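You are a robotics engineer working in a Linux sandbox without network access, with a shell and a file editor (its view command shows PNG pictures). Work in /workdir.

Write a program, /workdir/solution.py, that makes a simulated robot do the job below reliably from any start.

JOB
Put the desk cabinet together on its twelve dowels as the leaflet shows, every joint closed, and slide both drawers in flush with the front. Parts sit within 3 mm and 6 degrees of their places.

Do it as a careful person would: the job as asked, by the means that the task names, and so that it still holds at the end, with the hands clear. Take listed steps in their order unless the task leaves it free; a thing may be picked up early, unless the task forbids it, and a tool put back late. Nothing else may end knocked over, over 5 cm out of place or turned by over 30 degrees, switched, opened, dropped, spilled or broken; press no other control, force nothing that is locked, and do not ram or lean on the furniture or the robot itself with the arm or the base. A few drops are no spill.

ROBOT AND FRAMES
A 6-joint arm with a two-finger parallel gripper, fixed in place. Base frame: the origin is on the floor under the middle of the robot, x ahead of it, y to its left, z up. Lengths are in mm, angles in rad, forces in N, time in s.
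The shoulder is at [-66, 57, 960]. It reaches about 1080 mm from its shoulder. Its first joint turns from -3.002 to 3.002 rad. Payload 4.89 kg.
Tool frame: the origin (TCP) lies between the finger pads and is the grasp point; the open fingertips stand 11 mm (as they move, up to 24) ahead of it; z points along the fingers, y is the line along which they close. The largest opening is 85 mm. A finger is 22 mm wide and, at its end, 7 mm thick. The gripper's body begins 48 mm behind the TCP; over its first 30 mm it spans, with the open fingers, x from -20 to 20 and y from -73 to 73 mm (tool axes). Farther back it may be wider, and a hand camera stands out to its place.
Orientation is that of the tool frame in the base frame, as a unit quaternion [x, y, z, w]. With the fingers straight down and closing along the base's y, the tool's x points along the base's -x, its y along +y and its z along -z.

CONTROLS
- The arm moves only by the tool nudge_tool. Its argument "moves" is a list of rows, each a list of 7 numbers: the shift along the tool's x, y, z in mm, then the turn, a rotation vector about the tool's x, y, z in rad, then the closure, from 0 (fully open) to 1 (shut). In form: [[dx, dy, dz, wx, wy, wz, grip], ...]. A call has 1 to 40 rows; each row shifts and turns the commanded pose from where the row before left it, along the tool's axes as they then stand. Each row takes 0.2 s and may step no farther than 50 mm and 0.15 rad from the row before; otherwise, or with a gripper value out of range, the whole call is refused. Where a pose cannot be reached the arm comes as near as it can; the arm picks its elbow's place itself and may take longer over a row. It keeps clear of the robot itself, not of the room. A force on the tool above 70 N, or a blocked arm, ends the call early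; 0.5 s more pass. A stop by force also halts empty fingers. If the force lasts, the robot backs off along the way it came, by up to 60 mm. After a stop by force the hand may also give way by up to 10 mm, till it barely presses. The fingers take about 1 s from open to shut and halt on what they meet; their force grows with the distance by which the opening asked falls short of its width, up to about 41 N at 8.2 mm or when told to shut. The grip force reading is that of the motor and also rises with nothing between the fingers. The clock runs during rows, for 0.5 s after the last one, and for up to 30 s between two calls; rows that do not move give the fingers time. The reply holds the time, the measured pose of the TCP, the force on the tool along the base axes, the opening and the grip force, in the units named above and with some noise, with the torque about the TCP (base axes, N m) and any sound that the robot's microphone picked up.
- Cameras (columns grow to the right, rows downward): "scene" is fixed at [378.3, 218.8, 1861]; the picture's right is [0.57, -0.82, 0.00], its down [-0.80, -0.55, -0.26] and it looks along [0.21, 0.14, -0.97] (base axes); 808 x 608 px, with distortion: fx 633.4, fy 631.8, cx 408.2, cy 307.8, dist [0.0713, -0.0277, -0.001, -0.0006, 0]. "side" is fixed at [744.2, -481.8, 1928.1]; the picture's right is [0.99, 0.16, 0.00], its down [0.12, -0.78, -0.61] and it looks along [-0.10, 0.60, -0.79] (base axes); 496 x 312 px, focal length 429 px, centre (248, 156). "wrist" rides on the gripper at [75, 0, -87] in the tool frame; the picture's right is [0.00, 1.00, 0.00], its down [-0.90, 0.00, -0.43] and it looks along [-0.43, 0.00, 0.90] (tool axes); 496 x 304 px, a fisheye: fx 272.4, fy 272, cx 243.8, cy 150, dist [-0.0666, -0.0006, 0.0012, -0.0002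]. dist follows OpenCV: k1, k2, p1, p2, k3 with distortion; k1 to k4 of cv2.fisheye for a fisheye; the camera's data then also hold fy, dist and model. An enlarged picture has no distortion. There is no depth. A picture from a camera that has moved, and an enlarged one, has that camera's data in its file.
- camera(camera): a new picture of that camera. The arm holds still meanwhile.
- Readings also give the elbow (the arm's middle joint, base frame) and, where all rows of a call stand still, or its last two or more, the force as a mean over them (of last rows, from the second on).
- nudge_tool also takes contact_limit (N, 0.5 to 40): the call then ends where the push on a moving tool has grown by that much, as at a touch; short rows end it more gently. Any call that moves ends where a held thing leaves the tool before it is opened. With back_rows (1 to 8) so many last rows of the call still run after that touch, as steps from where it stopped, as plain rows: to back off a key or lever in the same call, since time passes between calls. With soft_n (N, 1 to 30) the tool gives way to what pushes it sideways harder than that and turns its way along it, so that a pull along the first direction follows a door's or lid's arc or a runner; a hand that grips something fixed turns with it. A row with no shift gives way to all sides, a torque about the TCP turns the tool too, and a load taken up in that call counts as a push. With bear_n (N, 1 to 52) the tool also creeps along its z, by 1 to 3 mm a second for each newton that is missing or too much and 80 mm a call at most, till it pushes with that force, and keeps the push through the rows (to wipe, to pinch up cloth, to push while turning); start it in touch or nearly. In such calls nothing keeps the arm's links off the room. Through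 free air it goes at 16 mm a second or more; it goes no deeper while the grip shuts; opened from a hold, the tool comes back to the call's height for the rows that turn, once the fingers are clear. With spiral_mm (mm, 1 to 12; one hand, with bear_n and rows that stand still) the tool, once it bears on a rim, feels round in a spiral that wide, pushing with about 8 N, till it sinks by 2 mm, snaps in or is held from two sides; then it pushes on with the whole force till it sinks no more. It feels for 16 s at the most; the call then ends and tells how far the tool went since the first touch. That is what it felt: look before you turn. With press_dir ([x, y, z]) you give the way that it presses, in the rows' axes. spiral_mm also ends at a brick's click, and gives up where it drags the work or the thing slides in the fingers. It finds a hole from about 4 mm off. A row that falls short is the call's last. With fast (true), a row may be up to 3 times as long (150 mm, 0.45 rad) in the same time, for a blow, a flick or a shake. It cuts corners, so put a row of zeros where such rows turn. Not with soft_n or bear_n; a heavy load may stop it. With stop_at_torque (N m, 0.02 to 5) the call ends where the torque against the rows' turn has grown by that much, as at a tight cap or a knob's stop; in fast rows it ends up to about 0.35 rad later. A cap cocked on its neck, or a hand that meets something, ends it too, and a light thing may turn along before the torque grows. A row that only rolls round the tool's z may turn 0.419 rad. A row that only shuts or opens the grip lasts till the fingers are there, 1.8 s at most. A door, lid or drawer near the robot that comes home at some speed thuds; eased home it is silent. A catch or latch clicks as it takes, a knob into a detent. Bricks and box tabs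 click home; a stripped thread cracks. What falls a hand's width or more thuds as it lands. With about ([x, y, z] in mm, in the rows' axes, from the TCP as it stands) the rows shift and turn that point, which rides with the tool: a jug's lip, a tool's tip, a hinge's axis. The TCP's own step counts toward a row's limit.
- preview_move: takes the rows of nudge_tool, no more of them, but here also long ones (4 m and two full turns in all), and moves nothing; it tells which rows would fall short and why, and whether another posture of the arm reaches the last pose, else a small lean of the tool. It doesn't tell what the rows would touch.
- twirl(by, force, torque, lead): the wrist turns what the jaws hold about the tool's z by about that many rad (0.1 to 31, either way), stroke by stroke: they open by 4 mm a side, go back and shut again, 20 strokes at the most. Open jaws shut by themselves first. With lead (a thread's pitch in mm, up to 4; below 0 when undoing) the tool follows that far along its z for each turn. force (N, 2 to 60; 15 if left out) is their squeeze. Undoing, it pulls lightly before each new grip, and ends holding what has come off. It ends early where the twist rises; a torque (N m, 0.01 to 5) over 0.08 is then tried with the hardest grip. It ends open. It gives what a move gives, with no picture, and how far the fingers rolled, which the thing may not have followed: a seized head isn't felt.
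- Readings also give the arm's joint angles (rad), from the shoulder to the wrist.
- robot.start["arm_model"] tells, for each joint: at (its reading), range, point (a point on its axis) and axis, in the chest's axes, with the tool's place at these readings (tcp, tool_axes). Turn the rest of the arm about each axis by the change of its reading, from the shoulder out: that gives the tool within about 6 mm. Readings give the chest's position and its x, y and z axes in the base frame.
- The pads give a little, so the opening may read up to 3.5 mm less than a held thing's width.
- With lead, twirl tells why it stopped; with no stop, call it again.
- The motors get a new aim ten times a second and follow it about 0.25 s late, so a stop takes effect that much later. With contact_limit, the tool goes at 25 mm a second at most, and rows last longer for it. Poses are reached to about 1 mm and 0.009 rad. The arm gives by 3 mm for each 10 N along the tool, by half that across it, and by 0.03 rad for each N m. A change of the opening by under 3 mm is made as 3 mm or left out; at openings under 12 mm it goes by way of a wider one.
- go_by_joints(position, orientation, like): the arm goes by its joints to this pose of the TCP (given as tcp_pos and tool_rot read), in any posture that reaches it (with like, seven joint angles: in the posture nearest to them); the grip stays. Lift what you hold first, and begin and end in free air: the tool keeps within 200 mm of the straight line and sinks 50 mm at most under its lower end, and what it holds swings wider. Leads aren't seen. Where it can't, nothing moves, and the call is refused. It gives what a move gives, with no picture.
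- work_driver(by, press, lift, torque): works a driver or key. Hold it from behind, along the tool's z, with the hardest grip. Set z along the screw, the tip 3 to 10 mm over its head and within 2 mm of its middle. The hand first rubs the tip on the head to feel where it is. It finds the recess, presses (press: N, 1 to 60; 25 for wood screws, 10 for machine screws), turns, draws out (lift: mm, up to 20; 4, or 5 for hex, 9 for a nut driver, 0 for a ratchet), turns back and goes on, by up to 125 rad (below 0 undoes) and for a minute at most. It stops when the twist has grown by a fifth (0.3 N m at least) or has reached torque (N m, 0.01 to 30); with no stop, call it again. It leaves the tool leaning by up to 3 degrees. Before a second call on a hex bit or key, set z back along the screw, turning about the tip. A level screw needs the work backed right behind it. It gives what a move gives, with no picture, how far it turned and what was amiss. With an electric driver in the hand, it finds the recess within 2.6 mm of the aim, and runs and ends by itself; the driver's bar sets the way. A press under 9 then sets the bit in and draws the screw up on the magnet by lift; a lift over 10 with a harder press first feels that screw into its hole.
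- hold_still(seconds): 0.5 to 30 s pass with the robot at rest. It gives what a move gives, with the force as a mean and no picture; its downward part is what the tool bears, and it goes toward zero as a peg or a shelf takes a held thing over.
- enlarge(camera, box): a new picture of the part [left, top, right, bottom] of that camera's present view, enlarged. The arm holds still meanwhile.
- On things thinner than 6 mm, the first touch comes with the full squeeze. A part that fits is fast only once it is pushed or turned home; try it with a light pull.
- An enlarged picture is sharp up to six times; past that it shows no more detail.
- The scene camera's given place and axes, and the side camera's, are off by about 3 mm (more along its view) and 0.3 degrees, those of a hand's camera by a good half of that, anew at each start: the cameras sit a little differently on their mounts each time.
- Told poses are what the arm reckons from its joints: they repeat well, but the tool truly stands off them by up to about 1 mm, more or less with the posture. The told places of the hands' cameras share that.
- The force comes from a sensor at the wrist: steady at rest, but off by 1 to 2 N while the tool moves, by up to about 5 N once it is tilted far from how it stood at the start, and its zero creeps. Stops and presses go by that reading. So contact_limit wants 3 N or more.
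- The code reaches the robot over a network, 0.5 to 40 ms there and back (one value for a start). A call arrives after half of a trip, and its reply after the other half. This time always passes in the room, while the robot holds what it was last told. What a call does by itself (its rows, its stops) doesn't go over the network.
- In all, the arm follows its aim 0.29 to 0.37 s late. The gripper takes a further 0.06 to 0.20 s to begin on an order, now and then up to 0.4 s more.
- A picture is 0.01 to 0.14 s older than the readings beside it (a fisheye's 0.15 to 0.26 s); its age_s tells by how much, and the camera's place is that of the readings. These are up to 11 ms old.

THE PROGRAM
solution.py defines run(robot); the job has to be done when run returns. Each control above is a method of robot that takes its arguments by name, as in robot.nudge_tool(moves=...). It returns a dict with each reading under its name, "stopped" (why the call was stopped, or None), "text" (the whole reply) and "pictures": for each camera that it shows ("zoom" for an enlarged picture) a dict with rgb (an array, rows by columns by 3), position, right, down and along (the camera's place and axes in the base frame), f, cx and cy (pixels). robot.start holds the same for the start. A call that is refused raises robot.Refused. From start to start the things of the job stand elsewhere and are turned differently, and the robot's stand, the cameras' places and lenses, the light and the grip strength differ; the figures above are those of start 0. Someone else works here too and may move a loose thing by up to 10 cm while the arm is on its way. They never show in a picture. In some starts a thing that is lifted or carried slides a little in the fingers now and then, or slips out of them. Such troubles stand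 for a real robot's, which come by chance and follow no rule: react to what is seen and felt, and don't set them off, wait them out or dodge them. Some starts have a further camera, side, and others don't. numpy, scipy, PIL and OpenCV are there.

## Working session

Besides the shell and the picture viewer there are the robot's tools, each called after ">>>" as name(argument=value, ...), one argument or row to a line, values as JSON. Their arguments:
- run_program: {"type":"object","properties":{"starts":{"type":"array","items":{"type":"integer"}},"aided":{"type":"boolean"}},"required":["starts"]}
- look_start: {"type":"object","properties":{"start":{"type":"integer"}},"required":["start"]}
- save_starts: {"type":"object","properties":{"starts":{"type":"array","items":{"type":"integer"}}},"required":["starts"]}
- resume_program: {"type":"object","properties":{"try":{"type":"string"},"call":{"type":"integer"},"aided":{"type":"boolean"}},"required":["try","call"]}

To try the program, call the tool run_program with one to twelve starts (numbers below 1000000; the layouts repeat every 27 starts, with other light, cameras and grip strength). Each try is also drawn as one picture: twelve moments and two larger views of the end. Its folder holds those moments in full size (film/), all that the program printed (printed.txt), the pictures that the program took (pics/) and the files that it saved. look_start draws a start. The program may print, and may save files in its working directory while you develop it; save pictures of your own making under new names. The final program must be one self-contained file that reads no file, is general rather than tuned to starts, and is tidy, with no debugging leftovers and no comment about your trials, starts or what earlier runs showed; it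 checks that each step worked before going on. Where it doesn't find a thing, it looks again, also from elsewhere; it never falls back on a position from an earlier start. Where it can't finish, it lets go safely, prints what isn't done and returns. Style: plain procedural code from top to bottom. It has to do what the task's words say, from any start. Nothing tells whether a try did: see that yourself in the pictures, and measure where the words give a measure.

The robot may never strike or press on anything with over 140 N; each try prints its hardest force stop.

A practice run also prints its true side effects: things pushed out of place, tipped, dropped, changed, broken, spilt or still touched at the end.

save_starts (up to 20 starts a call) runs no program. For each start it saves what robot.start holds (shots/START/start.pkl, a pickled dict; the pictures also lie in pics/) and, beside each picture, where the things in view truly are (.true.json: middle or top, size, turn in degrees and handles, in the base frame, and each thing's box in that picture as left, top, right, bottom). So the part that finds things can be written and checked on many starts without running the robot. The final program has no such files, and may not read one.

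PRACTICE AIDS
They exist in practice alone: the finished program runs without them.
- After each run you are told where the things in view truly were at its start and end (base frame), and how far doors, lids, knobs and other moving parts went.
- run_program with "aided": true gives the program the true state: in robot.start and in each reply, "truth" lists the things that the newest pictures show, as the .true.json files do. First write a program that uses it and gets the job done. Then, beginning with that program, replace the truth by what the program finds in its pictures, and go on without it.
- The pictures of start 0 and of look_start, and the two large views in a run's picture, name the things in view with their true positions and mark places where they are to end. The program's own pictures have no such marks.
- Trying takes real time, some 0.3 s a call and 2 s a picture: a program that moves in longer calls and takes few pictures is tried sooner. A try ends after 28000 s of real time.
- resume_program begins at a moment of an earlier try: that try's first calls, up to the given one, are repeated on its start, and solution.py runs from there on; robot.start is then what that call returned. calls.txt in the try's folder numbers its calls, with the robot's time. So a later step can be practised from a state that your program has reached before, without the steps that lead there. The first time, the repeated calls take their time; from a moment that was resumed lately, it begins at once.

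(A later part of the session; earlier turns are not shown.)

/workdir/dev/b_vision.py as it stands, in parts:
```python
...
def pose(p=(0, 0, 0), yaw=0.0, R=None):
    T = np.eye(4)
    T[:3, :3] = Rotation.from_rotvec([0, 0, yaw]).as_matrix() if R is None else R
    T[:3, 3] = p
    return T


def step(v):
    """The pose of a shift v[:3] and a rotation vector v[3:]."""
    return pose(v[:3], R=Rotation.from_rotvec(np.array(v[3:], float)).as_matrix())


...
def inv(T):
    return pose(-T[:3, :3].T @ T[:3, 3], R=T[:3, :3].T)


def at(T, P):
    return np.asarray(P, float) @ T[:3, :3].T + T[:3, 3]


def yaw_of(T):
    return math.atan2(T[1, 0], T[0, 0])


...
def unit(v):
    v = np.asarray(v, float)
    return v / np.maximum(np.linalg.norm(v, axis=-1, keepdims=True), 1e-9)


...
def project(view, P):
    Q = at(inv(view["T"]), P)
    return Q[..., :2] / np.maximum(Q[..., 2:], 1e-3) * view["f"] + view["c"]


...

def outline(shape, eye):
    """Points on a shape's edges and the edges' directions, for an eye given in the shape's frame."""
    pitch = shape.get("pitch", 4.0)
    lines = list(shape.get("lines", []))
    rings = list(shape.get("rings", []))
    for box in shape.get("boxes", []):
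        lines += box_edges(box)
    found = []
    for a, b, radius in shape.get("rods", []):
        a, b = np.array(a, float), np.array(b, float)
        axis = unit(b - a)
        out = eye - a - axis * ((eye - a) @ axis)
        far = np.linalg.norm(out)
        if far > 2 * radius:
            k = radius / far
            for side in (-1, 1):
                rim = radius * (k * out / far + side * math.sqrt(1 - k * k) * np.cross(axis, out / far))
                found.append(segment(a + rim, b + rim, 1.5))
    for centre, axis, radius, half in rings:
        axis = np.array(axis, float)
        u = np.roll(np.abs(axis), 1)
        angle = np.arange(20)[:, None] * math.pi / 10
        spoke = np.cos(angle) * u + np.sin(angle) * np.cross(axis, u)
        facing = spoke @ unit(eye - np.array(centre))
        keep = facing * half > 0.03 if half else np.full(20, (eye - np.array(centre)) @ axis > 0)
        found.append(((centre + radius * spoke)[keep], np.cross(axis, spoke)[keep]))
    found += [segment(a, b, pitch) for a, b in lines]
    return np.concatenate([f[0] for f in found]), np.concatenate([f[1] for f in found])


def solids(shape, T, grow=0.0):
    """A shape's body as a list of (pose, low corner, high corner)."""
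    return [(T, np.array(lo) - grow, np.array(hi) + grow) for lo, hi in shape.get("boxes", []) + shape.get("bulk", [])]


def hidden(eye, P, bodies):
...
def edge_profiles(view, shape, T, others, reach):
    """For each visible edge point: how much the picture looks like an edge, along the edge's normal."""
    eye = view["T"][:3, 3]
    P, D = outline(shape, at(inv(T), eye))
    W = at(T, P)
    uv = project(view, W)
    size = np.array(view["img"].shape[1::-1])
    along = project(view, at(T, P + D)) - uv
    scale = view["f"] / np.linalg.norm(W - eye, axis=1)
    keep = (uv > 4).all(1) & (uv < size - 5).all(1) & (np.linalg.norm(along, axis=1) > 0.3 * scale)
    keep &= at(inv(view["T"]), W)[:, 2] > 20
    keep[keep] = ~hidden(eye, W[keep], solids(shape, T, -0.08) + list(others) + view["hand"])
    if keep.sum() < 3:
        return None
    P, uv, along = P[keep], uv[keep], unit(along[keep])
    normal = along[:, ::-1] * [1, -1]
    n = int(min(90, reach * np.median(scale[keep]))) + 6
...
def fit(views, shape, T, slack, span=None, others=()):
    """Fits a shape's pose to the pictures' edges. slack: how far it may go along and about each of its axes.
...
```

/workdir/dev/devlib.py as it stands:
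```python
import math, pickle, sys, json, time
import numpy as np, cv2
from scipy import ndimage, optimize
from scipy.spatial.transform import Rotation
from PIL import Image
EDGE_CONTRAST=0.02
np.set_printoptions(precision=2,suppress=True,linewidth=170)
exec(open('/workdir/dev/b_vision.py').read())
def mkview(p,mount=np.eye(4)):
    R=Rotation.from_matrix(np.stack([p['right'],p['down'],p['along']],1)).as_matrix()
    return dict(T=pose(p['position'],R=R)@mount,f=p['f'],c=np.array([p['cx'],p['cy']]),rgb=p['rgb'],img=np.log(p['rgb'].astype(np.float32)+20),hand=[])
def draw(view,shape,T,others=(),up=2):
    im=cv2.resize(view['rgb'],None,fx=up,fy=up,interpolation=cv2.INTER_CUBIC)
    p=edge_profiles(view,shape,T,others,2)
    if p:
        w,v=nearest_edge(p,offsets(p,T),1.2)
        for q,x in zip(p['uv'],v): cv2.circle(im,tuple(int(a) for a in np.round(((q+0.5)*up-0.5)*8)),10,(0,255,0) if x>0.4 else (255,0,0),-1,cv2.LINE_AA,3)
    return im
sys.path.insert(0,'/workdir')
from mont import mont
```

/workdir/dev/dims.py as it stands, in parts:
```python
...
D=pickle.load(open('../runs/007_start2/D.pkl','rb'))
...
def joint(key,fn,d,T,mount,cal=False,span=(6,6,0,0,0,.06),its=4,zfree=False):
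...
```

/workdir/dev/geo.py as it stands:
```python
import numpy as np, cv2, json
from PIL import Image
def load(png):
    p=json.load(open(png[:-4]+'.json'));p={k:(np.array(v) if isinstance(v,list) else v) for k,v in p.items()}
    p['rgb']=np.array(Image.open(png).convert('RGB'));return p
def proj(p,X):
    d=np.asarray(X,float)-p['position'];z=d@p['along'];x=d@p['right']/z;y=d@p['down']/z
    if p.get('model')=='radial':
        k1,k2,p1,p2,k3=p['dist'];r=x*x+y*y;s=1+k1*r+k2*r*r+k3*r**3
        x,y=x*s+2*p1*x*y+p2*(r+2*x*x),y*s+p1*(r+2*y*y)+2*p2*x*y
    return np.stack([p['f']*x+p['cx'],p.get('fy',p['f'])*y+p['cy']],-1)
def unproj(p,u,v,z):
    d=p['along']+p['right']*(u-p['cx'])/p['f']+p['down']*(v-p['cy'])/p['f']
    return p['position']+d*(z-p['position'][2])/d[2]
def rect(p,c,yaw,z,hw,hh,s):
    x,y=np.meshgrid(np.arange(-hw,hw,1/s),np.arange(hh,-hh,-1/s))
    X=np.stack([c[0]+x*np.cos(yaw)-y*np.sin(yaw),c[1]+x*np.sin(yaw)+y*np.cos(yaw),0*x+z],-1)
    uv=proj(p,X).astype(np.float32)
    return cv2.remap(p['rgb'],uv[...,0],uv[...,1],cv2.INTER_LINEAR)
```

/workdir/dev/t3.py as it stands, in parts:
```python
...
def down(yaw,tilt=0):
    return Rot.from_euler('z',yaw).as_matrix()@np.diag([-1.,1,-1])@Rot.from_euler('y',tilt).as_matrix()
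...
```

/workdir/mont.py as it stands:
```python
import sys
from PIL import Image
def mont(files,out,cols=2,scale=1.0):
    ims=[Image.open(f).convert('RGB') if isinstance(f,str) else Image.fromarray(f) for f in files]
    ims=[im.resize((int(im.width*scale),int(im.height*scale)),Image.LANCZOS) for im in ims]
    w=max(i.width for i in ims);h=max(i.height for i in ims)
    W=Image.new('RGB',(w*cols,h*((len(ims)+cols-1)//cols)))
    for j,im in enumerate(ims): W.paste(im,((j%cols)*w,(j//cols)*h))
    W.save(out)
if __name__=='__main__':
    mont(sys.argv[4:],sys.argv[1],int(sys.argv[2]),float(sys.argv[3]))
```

View /workdir/pics/a.png

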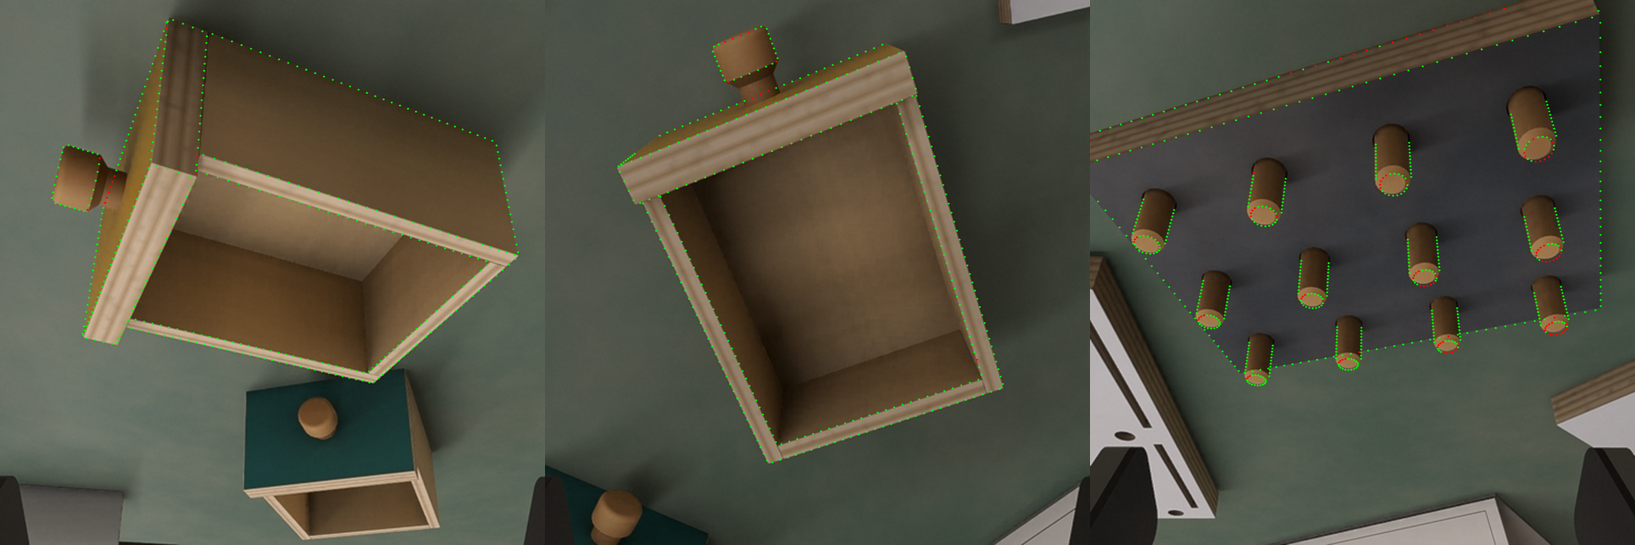

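```bash
cd /workdir/dev
cat > leaf.py <<'E'
from dims import *
import geo
m=np.array([0.11,-0.58,-1.55,-6.57e-3,1.73e-3,-5.98e-3])
v1=mkview(D['leaf'][0][0],step(m));v2=mkview(geo.load('../runs/002_start2/pics/001_zoom.png'))
def tri(a,b):
    A=0;B=0
    for v,u in ((v1,a),(v2,b)):
        d=unit(v['T'][:3,:3]@np.r_[(np.array(u)-v['c'])/v['f'],1]);M=np.eye(3)-np.outer(d,d);A=A+M;B=B+M@v['T'][:3,3]
    return np.linalg.solve(A,B)
def w(x,y): return ((x-1338)/0.9,(y-892)/0.9)
bl=tri(w(1631,1001),(203,549));br=tri(w(1434,1097),(764,376));tl=tri(w(1692,1204),(17,159))
print(bl,br,tl,np.linalg.norm(br-bl),np.linalg.norm(tl-bl),np.degrees(np.arcsin((tl-bl)[2]/np.linalg.norm(tl-bl))),unit(br-bl)@unit(tl-bl),np.degrees(np.arctan2(*(br-bl)[1::-1])))
def leaf(d):
    L,y,h,z0=d;c=[(-L,0,z0),(L,0,z0),(L,y,h),(-L,y,h)]
    return dict(lines=[(c[i],c[i-1]) for i in range(4)],pitch=8)
u=unit(br-bl);yaw=np.arctan2(u[1],u[0]);T=pose((bl+br)/2,yaw);T[2,3]=740;q=at(inv(T),tl)
T,d,m,ib=joint('leaf',leaf,[-q[0],q[1],q[2],2],T,m,its=6,span=(10,10,0,0,0,.03))
mont(ib,'../pics/a.png',3,0.5)
E
python3 leaf.py
```

```text
[717.54 584.31 712.49] [1062.15  331.23  734.88] [ 799.94  699.05 1001.61] 428.14304021511555 321.7827090280961 63.960417735785484 0.04234663743305404 -36.29319582394243
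leaf score 0.73 rms 0.45 [882.99 448.69 740.  ] -34.72 
    [210.81 146.89 259.1    5.04] [ 0.11 -0.58 -1.55] [-6.57  1.73 -5.98]
```

View /workdir/pics/a.png

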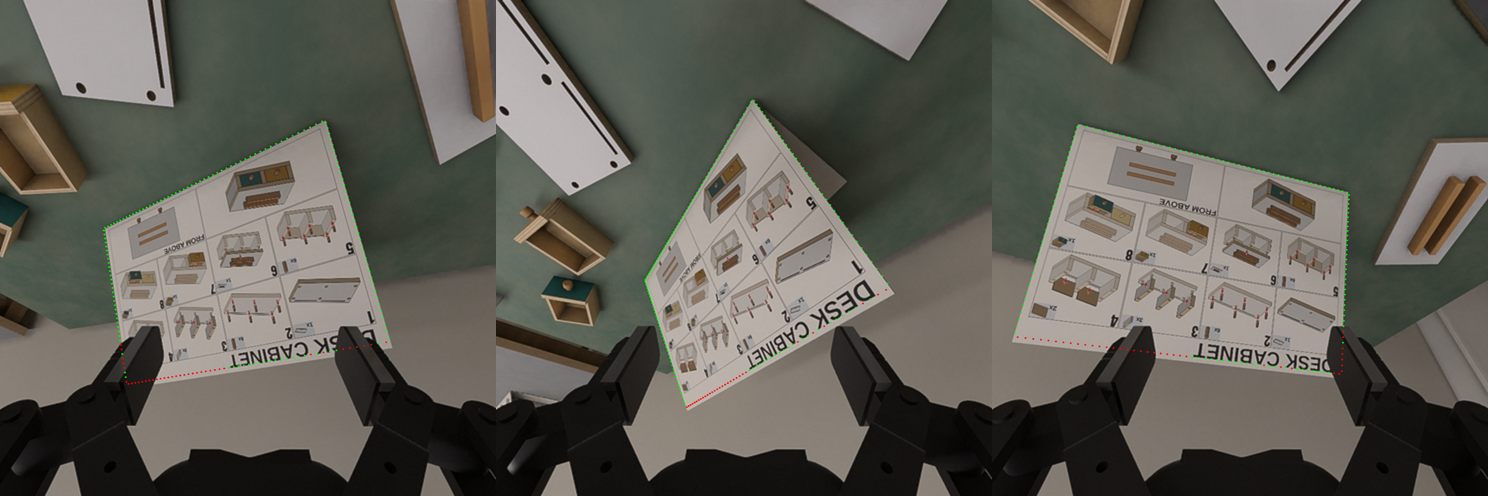

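```bash
cd /workdir/dev; cat > a_head.py <<'E'
"""Puts the desk cabinet together in the leaflet's order and slides both drawers in.

Every part is found by fitting the edges of its shape to pictures: the scene camera tells roughly where it is,
the wrist camera tells exactly, also how it sits in the fingers. Lengths are in mm, poses are 4 x 4 matrices.
"""
import math

import cv2
import numpy as np
from scipy import ndimage, optimize
from scipy.spatial.transform import Rotation

# ---------------------------------------------------------------- the parts' shapes
# A shape's origin is the middle of its foot. The cabinet's x runs from left to right, its y from front to back.
# boxes have edges and a body, bulk only a body; rings are (middle, axis, radius, half that shows), rods (end, end, radius).

UP = (0, 0, 1)
BASE_TOP, UPRIGHT_HEIGHT, DOWEL_LENGTH, HOLE_DEPTH = 21.0, 60.0, 32.0, 16.0
UPRIGHT_X, HOLE_Y, BAY_X, GROOVE_Y, GROOVE_DEPTH = (-108.0, 0.0, 108.0), (-40.0, 40.0), (-54.0, 54.0), 54.9, 8.0
DRAWER_FRONT = -57.5


def loop(points):
    return [(points[i - 1], points[i]) for i in range(len(points))]


def frame(x0, x1, y0, y1, z):
    return loop([(x0, y0, z), (x1, y0, z), (x1, y1, z), (x0, y1, z)])


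BASE = dict(boxes=[((-117, -65, 3.5), (117, 65, BASE_TOP))],
            rings=[((x, y, BASE_TOP), UP, 5.1, 0) for x in UPRIGHT_X for y in HOLE_Y],
            lines=frame(-99, -9, 52.7, 57.1, BASE_TOP) + frame(9, 99, 52.7, 57.1, BASE_TOP), period=2 * math.pi)
UPRIGHT = dict(boxes=[((-65, -9, 0), (65, 9, UPRIGHT_HEIGHT))],
               rings=[((x, 0, UPRIGHT_HEIGHT), UP, 5.2, 0) for x in HOLE_Y], pitch=3.0, period=math.pi)
PANEL = dict(boxes=[((-44.3, -2.05, 0), (44.3, 2.05, 67.5))], pitch=2.5, period=math.pi)
TOP = dict(boxes=[((-117, -65, 0), (117, 65, 18)), ((-69.5, 10.2, 18), (69.5, 21.8, 43.3)), ((-69.5, -21.8, 18), (69.5, -10.2, 43.3))],
           period=math.pi)
DRAWER = dict(boxes=[((-44, DRAWER_FRONT, 0), (44, -45.6, 57.7))],
              bulk=[((-44.2, -45.6, 0), (-38.2, 57.8, 49.4)), ((38.2, -45.6, 0), (44.2, 57.8, 49.4)),
                    ((-44.2, 51.8, 0), (44.2, 57.8, 49.4)), ((-44.2, -45.6, 0), (44.2, 57.8, 5)), ((-6, -79, 23), (6, -57, 35))],
              lines=frame(-44.2, 44.2, -45.6, 57.8, 49.4) + frame(-38.2, 38.2, -45.6, 51.8, 49.4) + frame(-44.2, 44.2, -45.6, 57.8, 0)
              + [((x, 57.8, 0), (x, 57.8, 49.4)) for x in (-44.2, 44.2)],
              rods=[((0, -67, 28.9), (0, -77, 28.9), 8.95)],
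              rings=[((0, -77.3, 28.9), (0, -1, 0), 8.95, -1), ((0, -66.5, 28.9), (0, -1, 0), 8.95, 1)], pitch=3.0, period=2 * math.pi)
DOWEL = dict(bulk=[((-3.4, -3.4, 1), (3.4, 3.4, 31))], rods=[((0, 0, 1.5), (0, 0, 30.5), 5.0)],
             rings=[((0, 0, DOWEL_LENGTH), UP, 3.9, 0), ((0, 0, 0), (0, 0, -1), 3.9, 0)], period=math.pi)
HOLDER = dict(boxes=[((-80, -60, 0), (80, 60, 17.5))], period=math.pi)
HOLDER_SEATS = [(x, y, 6.0) for y in (-40, 0, 40) for x in (-60, -20, 20, 60)]
RACK = dict(boxes=[((-30, -45, 0), (30, 45, 21.8))], pitch=3.0, period=math.pi)
RACK_SEATS = [(0, -25, 6.2), (0, 25, 6.2)]
LEAFLET = dict(lines=loop([(-211, 0, 4), (211, 0, 4), (211, 157, 277), (-211, 157, 277)]),
               bulk=[((-211, 157 * k / 12, 0), (211, 250, 277 * (k + 1) / 12)) for k in range(12)], pitch=8.0, period=2 * math.pi)

EDGE_CONTRAST = 0.02
DESK_HEIGHT = 740.0    # the usual height; it only seeds the first fit, the desk itself is measured


E
python3 - <<'E'
s=open('b_vision.py').read()
s=s.replace('''    return Q[..., :2] / np.maximum(Q[..., 2:], 1e-3) * view["f"] + view["c"]
''','''    q = Q[..., :2] / np.maximum(Q[..., 2:], 1e-3)
    if "bend" in view:
        r2 = np.minimum((q ** 2).sum(-1, keepdims=True), 1.2)
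        q = q * (1 + view["bend"][0] * r2 + view["bend"][1] * r2 ** 2)
    return q * view["f"] + view["c"]


def as_view(picture, mount=np.eye(4), hand=()):
    R = Rotation.from_matrix(np.stack([picture["right"], picture["down"], picture["along"]], 1)).as_matrix()
    view = dict(T=pose(picture["position"], R=R) @ mount, f=np.array([picture["f"], picture.get("fy", picture["f"])]),
                c=np.array([picture["cx"], picture["cy"]]), img=np.log(picture["rgb"].astype(np.float32) + 20), hand=list(hand))
    if picture.get("model") == "radial":
        view["bend"] = picture["dist"][:2]
    return view
''')
s=s.replace('scale = view["f"] / np','scale = view["f"][0] / np')
s=s.replace('''def outline(shape, eye):
    """Points on a shape's edges and the edges' directions, for an eye given in the shape's frame."""
''','''def joined(members):
    """One shape made of several, given as (shape, its pose in the whole)."""
    return dict(members=list(members), period=2 * math.pi)


def outline(shape, eye):
    """Points on a shape's edges and the edges' directions, for an eye given in the shape's frame."""
    if "members" in shape:
        found = [(outline(member, at(inv(T), eye)), T) for member, T in shape["members"]]
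        return np.concatenate([at(T, P) for (P, _), T in found]), np.concatenate([D @ T[:3, :3].T for (_, D), T in found])
''')
s=s.replace('''    return [(T, np.array(lo) - grow''','''    if "members" in shape:
        return [body for member, place in shape["members"] for body in solids(member, T @ place, grow)]
    return [(T, np.array(lo) - grow''')
s+='''

# ---------------------------------------------------------------- searching the whole desk in a scene picture

CELL = 2.5


def desk_map(view, height):
    """The desk seen from above: a grid of places within the arm's reach, and which of them lie on the green top."""
    x, y = np.meshgrid(np.arange(100, 1400, CELL), np.arange(-600, 1100, CELL))
    chart = dict(view=view, x=x, y=y, height=height, layers={})
    flat = cv2.GaussianBlur(from_above(chart, 0), (0, 0), 1.5)
    green = flat[..., 1] - (flat[..., 0] + flat[..., 2]) / 2
    level = np.percentile(green, 88)
    limit = (level + np.percentile(green, 20)) / 2
    top = ndimage.binary_opening(green > limit, iterations=3)
    labels = ndimage.label(top)[0]
    top = labels == np.argmax(np.bincount(labels.ravel())[1:]) + 1
    hull = cv2.convexHull(np.argwhere(top)[:, ::-1].astype(np.int32))
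    chart["desk"] = cv2.fillConvexPoly(np.zeros(x.shape, np.uint8), hull, 1) > 0
    chart["colour"] = np.median(flat[top], 0)
    return chart


def from_above(chart, z):
    uv = project(chart["view"], np.stack([chart["x"], chart["y"], np.full_like(chart["x"], chart["height"] + z)], -1)).astype(np.float32)
    return cv2.remap(chart["view"]["img"], uv[..., 0], uv[..., 1], cv2.INTER_LINEAR, borderMode=cv2.BORDER_REPLICATE)


def edge_layer(chart, z, direction):
    """How much each place of the map looks like a level edge at height z that runs in this direction (in 15 degree steps)."""
    if z not in chart["layers"]:
        flat = cv2.GaussianBlur(from_above(chart, z), (0, 0), 0.6)
        grey = flat.mean(2, keepdims=True)
        flat = np.concatenate([grey, 2 * (flat - grey)], 2)
        gx, gy = cv2.Scharr(flat, cv2.CV_32F, 1, 0) / 32, cv2.Scharr(flat, cv2.CV_32F, 0, 1) / 32
        xx, yy, xy = (gx * gx).sum(2), (gy * gy).sum(2), (gx * gy).sum(2)
        chart["layers"][z] = dict(c=(yy - xx) / (xx + yy + 1e-9), s=-2 * xy / (xx + yy + 1e-9), g=(xx + yy) / (xx + yy + 0.07 ** 2))
    layer = chart["layers"][z]
    if direction not in layer:
        a = direction * math.pi / 6
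        along = np.maximum(layer["c"] * math.cos(a) + layer["s"] * math.sin(a), 0) ** 3 * layer["g"]
        along = (cv2.dilate(along, np.ones((3, 3), np.uint8)) + along) / 2
        layer[direction] = np.pad((along * 255).astype(np.uint8), 160)
    return layer[direction]


def candidates(chart, shape, taken, count):
    """The places and turns at which the shape's level edges, seen from above, match the map best."""
    eye = np.array([0.3, 0.2, 3000.0])
    P, D = outline(shape, eye)
    keep = (np.abs(D[:, 2]) < 0.9) & ~hidden(eye, P, solids(shape, np.eye(4), -0.02))
    P, D = P[keep], D[keep]
    pick = np.random.default_rng(0).permutation(len(P))[:110]
    P, D = P[pick], D[pick]
    free = chart["desk"].copy()
    for T, lo, hi in taken:
        corners = at(T, [(x, y, z) for x in (lo[0], hi[0]) for y in (lo[1], hi[1]) for z in (lo[2], hi[2])])[:, :2]
        cells = np.round((corners - [chart["x"][0, 0], chart["y"][0, 0]]) / CELL).astype(np.int32)
        free &= cv2.fillConvexPoly(np.zeros(free.shape, np.uint8), cv2.convexHull(cells), 1) == 0
    rows, cols = free.shape
    best, best_yaw = np.zeros(free.shape, np.uint16), np.zeros(free.shape, np.float32)
    yaws = np.arange(0, shape["period"], min(0.15, 7.0 / np.abs(P[:, :2]).max()))
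    for yaw in yaws:
        cells = np.round(at(pose(yaw=yaw), P)[:, :2] / CELL).astype(int) + 160
        directions = np.round((np.arctan2(D[:, 1], D[:, 0]) + yaw) * 12 / math.pi).astype(int) % 12
        total = np.zeros(free.shape, np.uint16)
        for (i, j), z, direction in zip(cells, np.round(P[:, 2] / 7) * 7, directions):
            total += edge_layer(chart, z, direction)[j:j + rows, i:i + cols]
        best_yaw[total > best] = yaw
        best = np.maximum(best, total)
    best = best * free
    found = []
    for _ in range(count):
        j, i = np.unravel_index(np.argmax(best), best.shape)
        found.append((pose((chart["x"][j, i], chart["y"][j, i], chart["height"]), best_yaw[j, i]), best[j, i] / 255 / len(P)))
        best[max(0, j - 8):j + 9, max(0, i - 8):i + 9] = 0
    return found
'''
open('b_vision.py','w').write(s)
s=open('devlib.py').read()
s=s.replace("exec(open('/workdir/dev/b_vision.py').read())","exec(open('/workdir/dev/a_head.py').read());exec(compile(open('/workdir/dev/b_vision.py').read(),'/workdir/dev/b_vision.py','exec'))")
a=s.index('def mkview');b=s.index('def draw')
s=s[:a]+"def mkview(p,mount=np.eye(4)): return dict(as_view(p,mount),rgb=p['rgb'])\n"+s[b:]
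open('devlib.py','w').write(s)
E
cat > sv.py <<'E'
from devlib import *
HF=dict(joined([(HOLDER,np.eye(4))]+[(DOWEL,pose(s)) for s in HOLDER_SEATS]),period=math.pi)
RF=dict(joined([(RACK,np.eye(4))]+[(PANEL,pose(s)) for s in RACK_SEATS]),period=math.pi)
out={}
for i in map(int,sys.argv[1:]):
    t0=time.time()
    s=pickle.load(open(f'../shots/{i}/start.pkl','rb'));v=mkview(s['pictures']['scene'])
    ch=desk_map(v,740.);taken=[];im=v['rgb'].copy();print('start',i);out[i]=[]
    for nm,sh,n in [('leaf',LEAFLET,1),('top',TOP,1),('base',BASE,1),('drawer',DRAWER,2),('holder',HF,1),('rack',RF,1),('up',UPRIGHT,3)]:
        C=candidates(ch,sh,taken,n+2)
        F=[]
        for T,c in C:
            T,sc,_=fit([v],sh,T,[5,5,3,0,0,.1],(5,5,0,0,0,.07));F.append((sc,c,T))
        print('  ',nm,' | '.join('%.2f/%.2f (%d %d %d r%d)'%(c,sc,T[0,3],T[1,3],np.degrees(yaw_of(T)),np.hypot(T[0,3]-60,T[1,3])) if k<n else '%.2f/%.2f'%(c,sc) for k,(sc,c,T) in enumerate(F)))
        for sc,c,T in F[:n]:
            taken+=solids(sh,T,8 if nm!='leaf' else 0);im=draw(dict(v,rgb=im),sh,T,up=1);out[i].append((nm,T))
    Image.fromarray(im).save(f'../pics/sv{i}.png');print('   t',round(time.time()-t0,1))
pickle.dump(out,open('layouts.pkl','wb'))
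E
python3 sv.py 0 1 2 3 4 5 6 7 8 9 10 11 12 13
```

```text
start 0
   leaf 0.72/0.34 (1234 583 33 r1311) | 0.71/0.36 | 0.70/0.34
   top 0.77/0.82 (542 854 50 r981) | 0.71/0.71 | 0.70/0.49
   base 0.84/0.86 (689 550 41 r836) | 0.55/0.69 | 0.54/0.71
   drawer 0.82/0.86 (896 405 -33 r929) | 0.80/0.87 (1001 321 -42 r994) | 0.61/0.46 | 0.56/0.35
   holder 0.60/0.82 (444 577 123 r693) | 0.39/0.57 | 0.39/0.57
   rack 0.69/0.76 (845 159 117 r801) | 0.68/0.00 | 0.68/0.00
   up 0.81/0.88 (1032 124 41 r980) | 0.77/0.90 (781 269 59 r769) | 0.76/0.90 (585 410 150 r666) | 0.61/0.57 | 0.60/0.29
   t 4.1
start 1
   leaf 0.55/0.41 (762 824 -102 r1082) | 0.55/0.38 | 0.53/0.40
   top 0.67/0.91 (529 783 36 r913) | 0.49/0.65 | 0.48/0.50
   base 0.78/0.88 (727 466 -42 r813) | 0.47/0.52 | 0.46/0.55
   drawer 0.81/0.93 (1036 267 -17 r1012) | 0.78/0.92 (890 354 -48 r903) | 0.57/0.21 | 0.54/0.41
   holder 0.50/0.84 (457 525 133 r659) | 0.34/0.67 | 0.33/0.61
   rack 0.63/0.91 (949 56 122 r891) | 0.53/0.19 | 0.53/0.47
   up 0.76/0.91 (682 212 120 r657) | 0.72/0.90 (703 303 132 r710) | 0.71/0.85 (816 153 38 r771) | 0.48/0.67 | 0.48/0.65
   t 3.9
start 2
   leaf 0.49/0.72 (885 449 -35 r940) | 0.47/0.94 | 0.44/0.81
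   top 0.82/0.88 (572 663 69 r838) | 0.60/0.63 | 0.60/0.59
   base 0.84/0.96 (705 284 23 r705) | 0.46/0.58 | 0.41/0.61
   drawer 0.80/0.98 (923 228 -58 r893) | 0.77/0.93 (1114 144 -107 r1064) | 0.61/0.62 | 0.56/0.52
   holder 0.55/0.87 (513 387 129 r596) | 0.37/0.63 | 0.36/0.52
   rack 0.74/0.93 (922 -93 145 r867) | 0.51/0.44 | 0.50/0.44
   up 0.81/0.92 (1080 -99 44 r1025) | 0.78/0.94 (757 109 69 r706) | 0.76/0.93 (852 29 63 r793) | 0.49/0.56 | 0.49/0.68
   t 3.9
start 3
   leaf 0.60/0.51 (990 882 85 r1282) | 0.60/0.63 | 0.57/0.57
   top 0.85/0.85 (577 692 120 r864) | 0.62/0.60 | 0.61/0.74
   base 0.72/0.95 (692 384 36 r740) | 0.37/0.48 | 0.37/0.49
   drawer 0.77/0.97 (933 372 -41 r949) | 0.76/0.94 (1031 195 -136 r990) | 0.51/0.42 | 0.50/0.58
   holder 0.52/0.89 (442 546 156 r666) | 0.34/0.62 | 0.33/0.65
   rack 0.72/0.95 (974 57 161 r916) | 0.51/0.38 | 0.51/0.35
   up 0.83/0.96 (871 29 148 r811) | 0.79/0.96 (807 265 36 r792) | 0.73/0.88 (849 169 27 r807) | 0.59/0.57 | 0.58/0.65
   t 3.8
start 4
   leaf 0.68/0.97 (1087 -47 45 r1028) | 0.65/0.97 | 0.65/0.97
   top 0.85/0.88 (498 713 133 r837) | 0.58/0.55 | 0.56/0.57
   base 0.85/0.90 (680 453 -62 r768) | 0.49/0.58 | 0.49/0.60
   drawer 0.78/0.68 (897 358 132 r911) | 0.75/0.89 (810 200 -38 r777) | 0.66/0.45 | 0.55/0.45
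   holder 0.50/0.76 (340 554 126 r621) | 0.36/0.46 | 0.34/0.47
   rack 0.52/0.76 (849 53 137 r791) | 0.52/0.44 | 0.50/0.40
   up 0.80/0.79 (695 105 154 r644) | 0.66/0.88 (664 272 144 r663) | 0.50/0.60 (668 117 154 r619) | 0.50/0.56 | 0.49/0.56
   t 3.9
start 5
   leaf 0.69/0.37 (937 952 -136 r1294) | 0.69/0.59 | 0.68/0.49
   top 0.76/0.82 (541 669 128 r824) | 0.54/0.58 | 0.53/0.54
   base 0.81/0.91 (743 419 135 r802) | 0.46/0.52 | 0.45/0.37
   drawer 0.76/0.95 (982 330 -24 r979) | 0.76/0.92 (1060 215 -50 r1023) | 0.57/0.44 | 0.53/0.51
   holder 0.49/0.87 (482 500 132 r654) | 0.35/0.62 | 0.35/0.57
   rack 0.66/0.86 (965 59 116 r907) | 0.53/0.36 | 0.51/0.42
   up 0.81/0.95 (831 124 49 r781) | 0.78/0.96 (833 228 36 r806) | 0.69/0.94 (931 -74 143 r875) | 0.50/0.64 | 0.48/0.51
   t 3.9
start 6
   leaf 0.74/0.34 (1041 942 -128 r1360) | 0.74/0.32 | 0.73/0.38
   top 0.86/0.87 (607 805 71 r973) | 0.63/0.67 | 0.62/0.62
   base 0.85/0.90 (761 499 130 r860) | 0.55/0.63 | 0.50/0.51
   drawer 0.82/0.89 (1078 236 63 r1045) | 0.81/0.94 (886 363 -44 r902) | 0.68/0.54 | 0.61/0.54
   holder 0.52/0.84 (528 446 145 r646) | 0.37/0.57 | 0.37/0.45
   rack 0.74/0.92 (937 20 145 r878) | 0.51/0.39 | 0.49/0.48
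   up 0.82/0.76 (680 228 117 r661) | 0.77/0.94 (687 344 146 r716) | 0.73/0.93 (822 213 108 r791) | 0.53/0.56 | 0.48/0.45
   t 3.8
start 7
   leaf 0.75/0.98 (1230 -92 45 r1173) | 0.74/0.98 | 0.73/0.98
   top 0.81/0.84 (617 708 35 r901) | 0.58/0.57 | 0.56/0.55
   base 0.80/0.87 (776 406 -32 r824) | 0.51/0.58 | 0.45/0.49
   drawer 0.75/0.87 (1097 151 -43 r1048) | 0.74/0.88 (975 293 -43 r961) | 0.62/0.42 | 0.58/0.40
   holder 0.51/0.91 (510 514 139 r683) | 0.34/0.63 | 0.34/0.60
   rack 0.68/0.90 (995 20 168 r935) | 0.50/0.40 | 0.49/0.40
   up 0.79/0.88 (597 370 99 r652) | 0.77/0.92 (809 151 6 r764) | 0.52/0.60 (779 148 6 r734) | 0.49/0.71 | 0.49/0.42
   t 4.0
start 8
   leaf 0.55/0.53 (932 46 -135 r874) | 0.52/0.43 | 0.52/0.62
   top 0.79/0.85 (512 623 126 r770) | 0.56/0.55 | 0.56/0.58
   base 0.81/0.92 (629 265 37 r628) | 0.43/0.52 | 0.43/0.55
   drawer 0.77/0.95 (895 214 -40 r862) | 0.55/0.15 (625 873 103 r1041) | 0.54/0.59 | 0.53/0.14
   holder 0.53/0.91 (415 434 110 r561) | 0.38/0.68 | 0.37/0.68
   rack 0.53/0.36 (943 100 46 r889) | 0.52/0.44 | 0.51/0.46
   up 0.78/0.91 (812 364 110 r836) | 0.75/0.93 (750 142 137 r704) | 0.54/0.47 (1059 -192 44 r1017) | 0.54/0.14 | 0.53/0.43
   t 3.9
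start 9
   leaf 0.59/0.99 (1126 789 137 r1327) | 0.59/0.77 | 0.55/0.99
   top 0.78/0.93 (595 840 4 r996) | 0.54/0.61 | 0.54/0.68
   base 0.85/0.92 (644 384 106 r699) | 0.44/0.68 | 0.43/0.57
   drawer 0.76/0.94 (1013 162 36 r967) | 0.74/0.92 (925 296 -54 r915) | 0.58/0.56 | 0.57/0.56
   holder 0.53/0.93 (507 617 141 r762) | 0.32/0.56 | 0.32/0.64
   rack 0.66/0.89 (927 34 111 r867) | 0.56/0.45 | 0.54/0.45
   up 0.81/0.80 (765 198 41 r732) | 0.75/0.91 (899 459 11 r956) | 0.74/0.92 (749 249 38 r733) | 0.49/0.57 | 0.49/0.61
   t 4.0
start 10
   leaf 0.49/0.64 (831 599 -36 r977) | 0.47/0.99 | 0.45/0.99
   top 0.77/0.90 (447 789 49 r879) | 0.54/0.60 | 0.52/0.61
   base 0.75/0.91 (661 492 156 r776) | 0.45/0.56 | 0.44/0.49
   drawer 0.76/0.91 (1023 344 -134 r1023) | 0.76/0.91 (865 326 -41 r869) | 0.59/0.46 | 0.52/0.52
   holder 0.46/0.92 (376 562 137 r645) | 0.33/0.65 | 0.32/0.66
   rack 0.69/0.95 (892 166 150 r849) | 0.50/0.37 | 0.47/0.43
   up 0.80/0.90 (753 126 75 r704) | 0.77/0.93 (851 -3 134 r791) | 0.72/0.90 (520 361 156 r585) | 0.56/0.73 | 0.50/0.56
   t 3.8
start 11
   leaf 0.66/0.44 (1105 749 -155 r1286) | 0.66/0.48 | 0.66/0.37
   top 0.82/0.96 (539 614 143 r779) | 0.57/0.65 | 0.55/0.63
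   base 0.85/0.95 (644 354 64 r683) | 0.43/0.53 | 0.43/0.47
   drawer 0.77/0.94 (1052 12 155 r992) | 0.75/0.97 (883 247 -79 r859) | 0.62/0.63 | 0.57/0.40
   holder 0.55/0.88 (391 459 149 r566) | 0.36/0.56 | 0.35/0.62
   rack 0.65/0.91 (917 85 124 r861) | 0.50/0.46 | 0.48/0.37
   up 0.82/0.85 (707 144 93 r663) | 0.80/0.82 (764 49 44 r706) | 0.75/0.89 (840 -83 163 r784) | 0.55/0.63 | 0.51/0.61
   t 3.8
start 12
   leaf 0.49/0.68 (948 352 -43 r956) | 0.49/0.90 | 0.45/0.97
   top 0.75/0.77 (595 607 37 r809) | 0.53/0.54 | 0.50/0.55
   base 0.86/0.95 (746 235 54 r725) | 0.48/0.57 | 0.46/0.52
   drawer 0.74/0.91 (964 156 -68 r918) | 0.72/0.92 (1102 104 -52 r1047) | 0.56/0.56 | 0.56/0.63
   holder 0.53/0.85 (514 380 136 r592) | 0.35/0.61 | 0.33/0.54
   rack 0.68/0.91 (1007 -118 111 r954) | 0.52/0.44 | 0.51/0.43
   up 0.84/0.84 (860 1 48 r800) | 0.72/0.88 (904 -50 64 r845) | 0.72/0.90 (795 69 82 r739) | 0.53/0.55 | 0.52/0.30
   t 3.9
start 13
   leaf 0.79/0.00 (1245 812 55 r1436) | 0.79/0.00 | 0.79/0.00
   top 0.82/0.95 (608 476 127 r726) | 0.70/0.57 | 0.68/0.00
   base 0.84/0.93 (780 276 -49 r771) | 0.53/0.59 | 0.52/0.61
   drawer 0.84/0.90 (1090 133 -47 r1038) | 0.80/0.90 (934 148 -37 r887) | 0.55/0.31 | 0.53/0.54
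   holder 0.53/0.85 (506 341 141 r561) | 0.40/0.71 | 0.40/0.62
   rack 0.76/0.90 (1055 -62 130 r997) | 0.67/0.00 | 0.67/0.00
   up 0.86/0.83 (769 61 43 r711) | 0.86/0.94 (945 -21 30 r885) | 0.76/0.82 (680 139 158 r635) | 0.65/0.54 | 0.64/0.52
   t 3.7
```

```bash
cd /workdir/dev; python3 - <<'E'
s=open('b_vision.py').read()
s=s.replace('''    return cv2.remap(chart["view"]["img"], uv[..., 0], uv[..., 1], cv2.INTER_LINEAR, borderMode=cv2.BORDER_REPLICATE)
''','''    inside = (uv > 5).all(2) & (uv < np.array(chart["view"]["img"].shape[1::-1]) - 6).all(2)
    return cv2.remap(chart["view"]["img"], uv[..., 0], uv[..., 1], cv2.INTER_LINEAR, borderMode=cv2.BORDER_REPLICATE), inside
''')
s=s.replace('''    flat = cv2.GaussianBlur(from_above(chart, 0), (0, 0), 1.5)
''','''    flat, inside = from_above(chart, 0)
    flat = cv2.GaussianBlur(flat, (0, 0), 1.5)
''')
s=s.replace('''    level = np.percentile(green, 88)
    limit = (level + np.percentile(green, 20)) / 2
    top = ndimage.binary_opening(green > limit, iterations=3)
''','''    limit = 0.35 * np.percentile(green[inside], 88) + 0.65 * np.percentile(green[inside], 20)
    top = ndimage.binary_opening((green > limit) & inside, iterations=3)
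''')
s=s.replace('''        flat = cv2.GaussianBlur(from_above(chart, z), (0, 0), 0.6)
''','''        flat, inside = from_above(chart, z)
        flat = cv2.GaussianBlur(flat, (0, 0), 0.6)
''')
s=s.replace("g=(xx + yy) / (xx + yy + 0.07 ** 2))","g=inside * (xx + yy) / (xx + yy + 0.07 ** 2))")
s=s.replace('''    chart["colour"] = np.median(flat[top], 0)
''','')
s=s.replace("min(0.15, 7.0 / np.abs(P[:, :2]).max())","np.clip(7.0 / np.abs(P[:, :2]).max(), 0.04, 0.15)")
open('b_vision.py','w').write(s)
s=open('a_head.py').read()
s=s.replace("LEAFLET = dict(lines=loop([(-211, 0, 4), (211, 0, 4), (211, 157, 277), (-211, 157, 277)]),","LEAFLET = dict(lines=loop([(-211, 130, 230), (-211, 0, 4), (211, 0, 4), (211, 130, 230)])[1:],")
s=s.replace("bulk=[((-211, 157 * k / 12, 0), (211, 250, 277 * (k + 1) / 12)) for k in range(12)], pitch=8.0","bulk=[((-210, 1 + 13 * k, 0), (210, 250, 23 * (k + 1))) for k in range(12)], pitch=8.0")
open('a_head.py','w').write(s)
s=open('sv.py').read()
s=s.replace("print('  ',nm,","(nm=='leaf' or C[n-1][1]<C[n][1]*1.2 or min(f[0] for f in F[:n])<.75) and print('  ',nm,")
s=s.replace("Image.fromarray(im)","cs=cv2.findContours(ch['desk'].astype(np.uint8),0,1)[0][0][:,0];cv2.polylines(im,[project(v,np.c_[ch['x'][cs[:,1],cs[:,0]],ch['y'][cs[:,1],cs[:,0]],740+0*cs[:,0]]).astype(np.int32)],True,(255,255,0),2);Image.fromarray(im)")
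s=s.replace(";print('   t',round(time.time()-t0,1))","")
s+="mont([f'../pics/sv{i}.png' for i in out],'../pics/a.png',4,0.55)\n"
open('sv.py','w').write(s)
E
python3 sv.py 0 1 2 3 4 5 6 7 8 9 10 11 12 13
```

```text
start 0
   leaf 0.87/0.99 (862 589 -43 r995) | 0.53/0.73 | 0.53/0.00
start 1
   leaf 0.84/0.99 (906 561 -27 r1015) | 0.51/0.71 | 0.50/0.66
   rack 0.63/0.91 (949 56 122 r891) | 0.53/0.47 | 0.50/0.45
start 2
   leaf 0.82/0.99 (885 449 -35 r939) | 0.54/0.82 | 0.50/0.75
start 3
   leaf 0.79/0.99 (928 553 -36 r1029) | 0.63/0.73 | 0.57/0.71
start 4
   leaf 0.82/0.99 (867 519 -48 r960) | 0.53/0.00 | 0.50/0.66
   drawer 0.78/0.68 (897 358 132 r911) | 0.75/0.89 (810 200 -38 r777) | 0.66/0.45 | 0.55/0.45
   up 0.80/0.79 (695 105 154 r644) | 0.73/0.90 (987 172 136 r943) | 0.66/0.88 (664 272 144 r663) | 0.60/0.48 | 0.59/0.45
start 5
   leaf 0.77/0.99 (833 603 -35 r981) | 0.49/0.00 | 0.47/0.99
start 6
   leaf 0.76/0.99 (950 530 -53 r1036) | 0.57/0.00 | 0.55/0.86
   drawer 0.82/0.89 (1078 236 63 r1045) | 0.81/0.94 (886 363 -44 r902) | 0.68/0.54 | 0.61/0.54
start 7
   leaf 0.86/0.98 (919 524 -41 r1006) | 0.58/0.00 | 0.54/0.00
   drawer 0.75/0.87 (1097 151 -43 r1048) | 0.74/0.88 (975 293 -43 r961) | 0.62/0.42 | 0.58/0.40
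start 8
   leaf 0.82/0.99 (899 405 -47 r931) | 0.56/0.00 | 0.55/0.89
start 9
   leaf 0.79/0.99 (924 571 -42 r1036) | 0.58/0.60 | 0.56/0.62
   rack 0.66/0.89 (927 34 111 r867) | 0.56/0.45 | 0.54/0.45
start 10
   leaf 0.80/0.99 (831 600 -36 r977) | 0.60/0.89 | 0.55/0.77
   up 0.80/0.90 (753 126 75 r704) | 0.77/0.93 (851 -3 134 r791) | 0.72/0.90 (520 361 156 r585) | 0.61/0.51 | 0.61/0.41
start 11
   leaf 0.80/0.99 (907 418 -56 r944) | 0.57/0.00 | 0.54/0.89
start 12
   leaf 0.83/0.99 (949 352 -43 r956) | 0.55/0.82 | 0.52/0.00
start 13
   leaf 0.84/0.99 (943 381 -31 r962) | 0.65/0.74 | 0.64/0.66
```

View /workdir/pics/a.png

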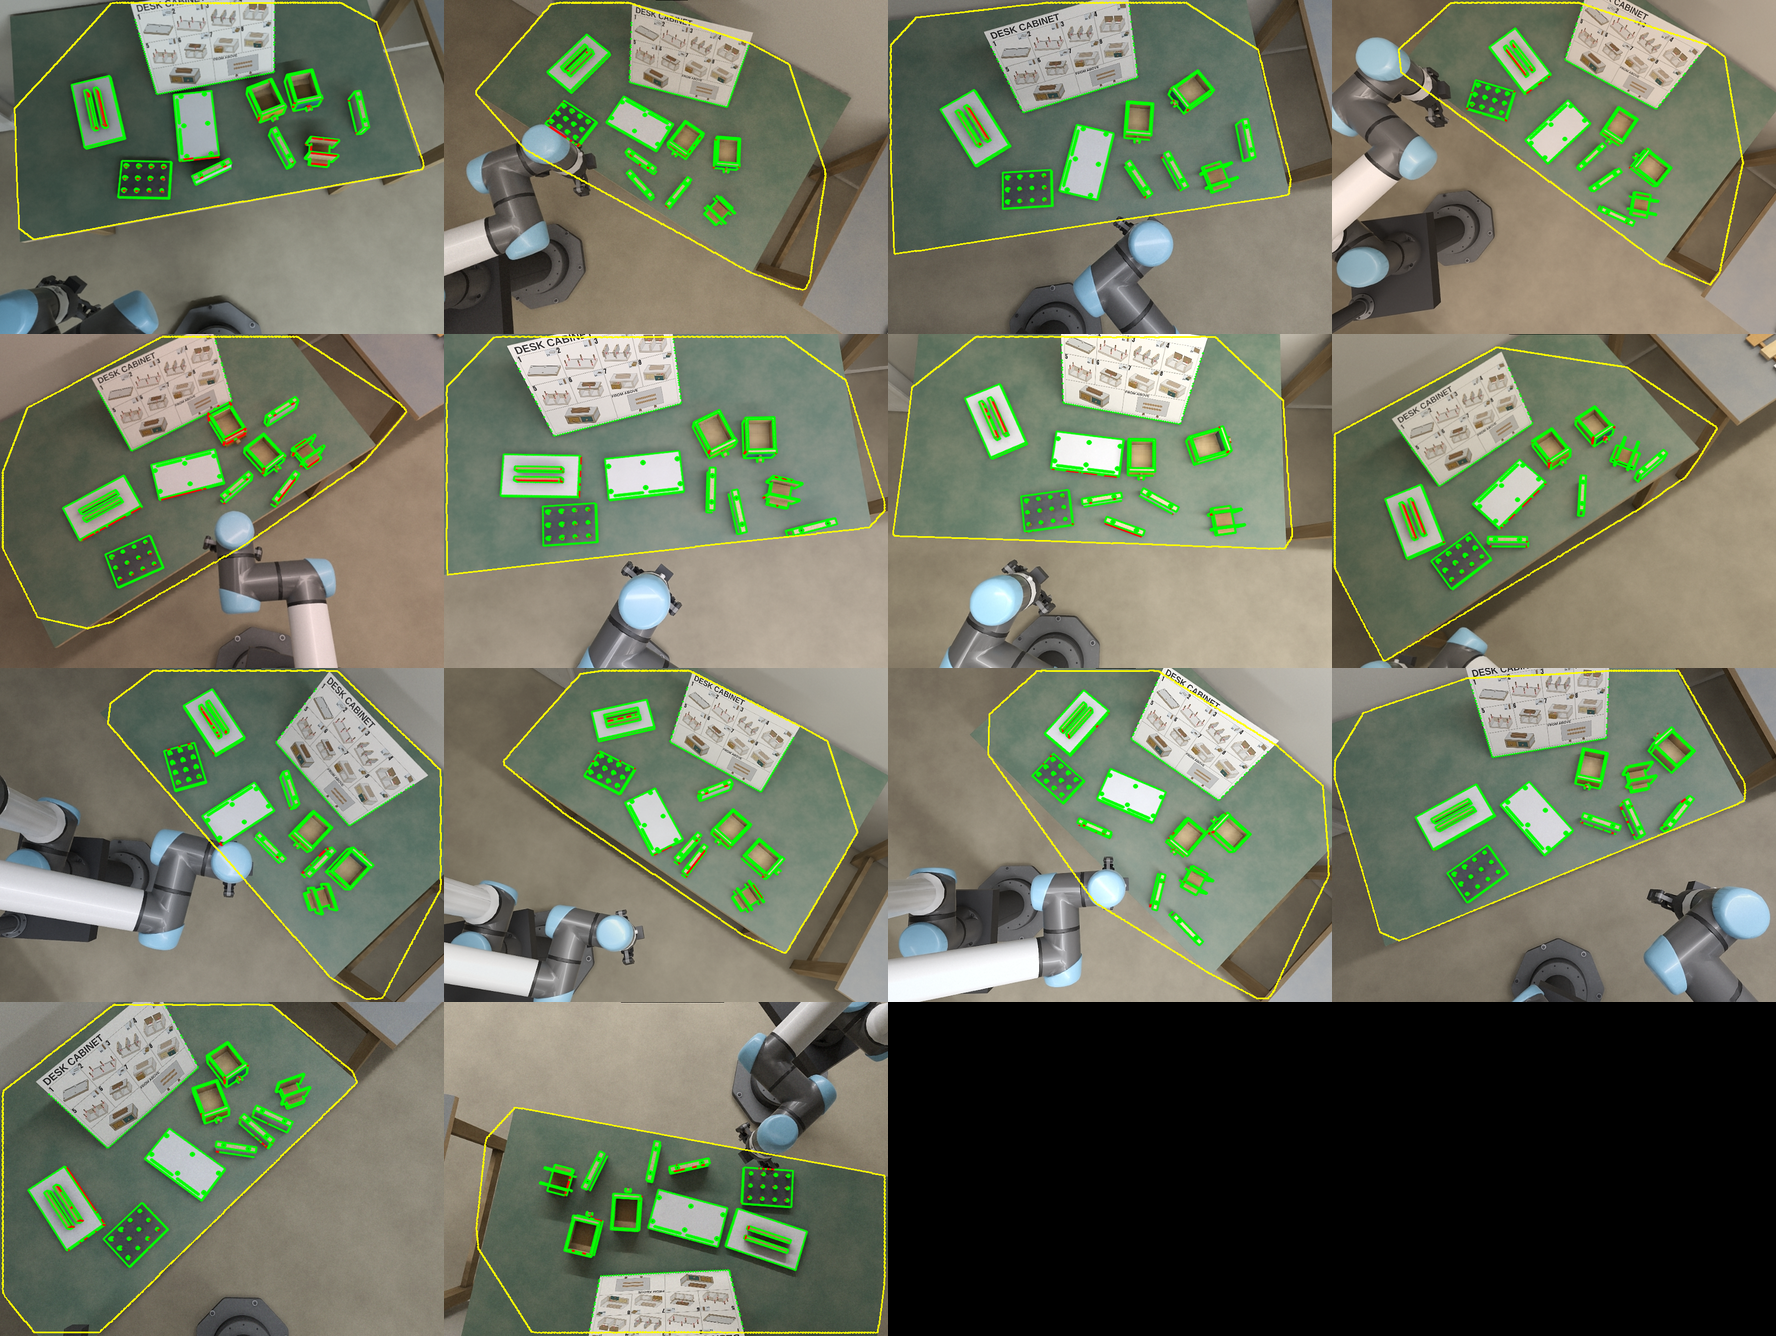

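```bash
cd /workdir
python3 - <<'E'
s=open('/workdir/dev/t3.py').read().split('def run')[0]
s+='''
def run(robot):
    D=[]
    sc=robot.start['pictures']['scene']
    for roll,g in [(0,0),(0,0.86),(1.5708,0.86)]:
        R=down(0.3,-1.5708)@Rot.from_euler('z',roll).as_matrix();p=np.array([700,170,1150.])
        r=robot.go_by_joints(position=list(p),orientation=[float(x) for x in Rot.from_matrix(R).as_quat()])
        r=robot.nudge_tool(moves=[[0]*6+[g]]);r=robot.hold_still(seconds=1)
        d=p-70*R[:,2]-sc['position'];u=d@sc['right']/(d@sc['along'])*sc['f']+sc['cx'];v=d@sc['down']/(d@sc['along'])*sc['f']+sc['cy']
        D.append((robot.enlarge(camera='scene',box=[int(u-140),int(v-105),int(u+140),int(v+105)])['pictures']['zoom'],r['tcp_pos'],r['tool_rot']))
    pickle.dump(D,open('D.pkl','wb'))
'''
open('/workdir/solution.py','w').write(s)
E
```

```text
(no output)
```

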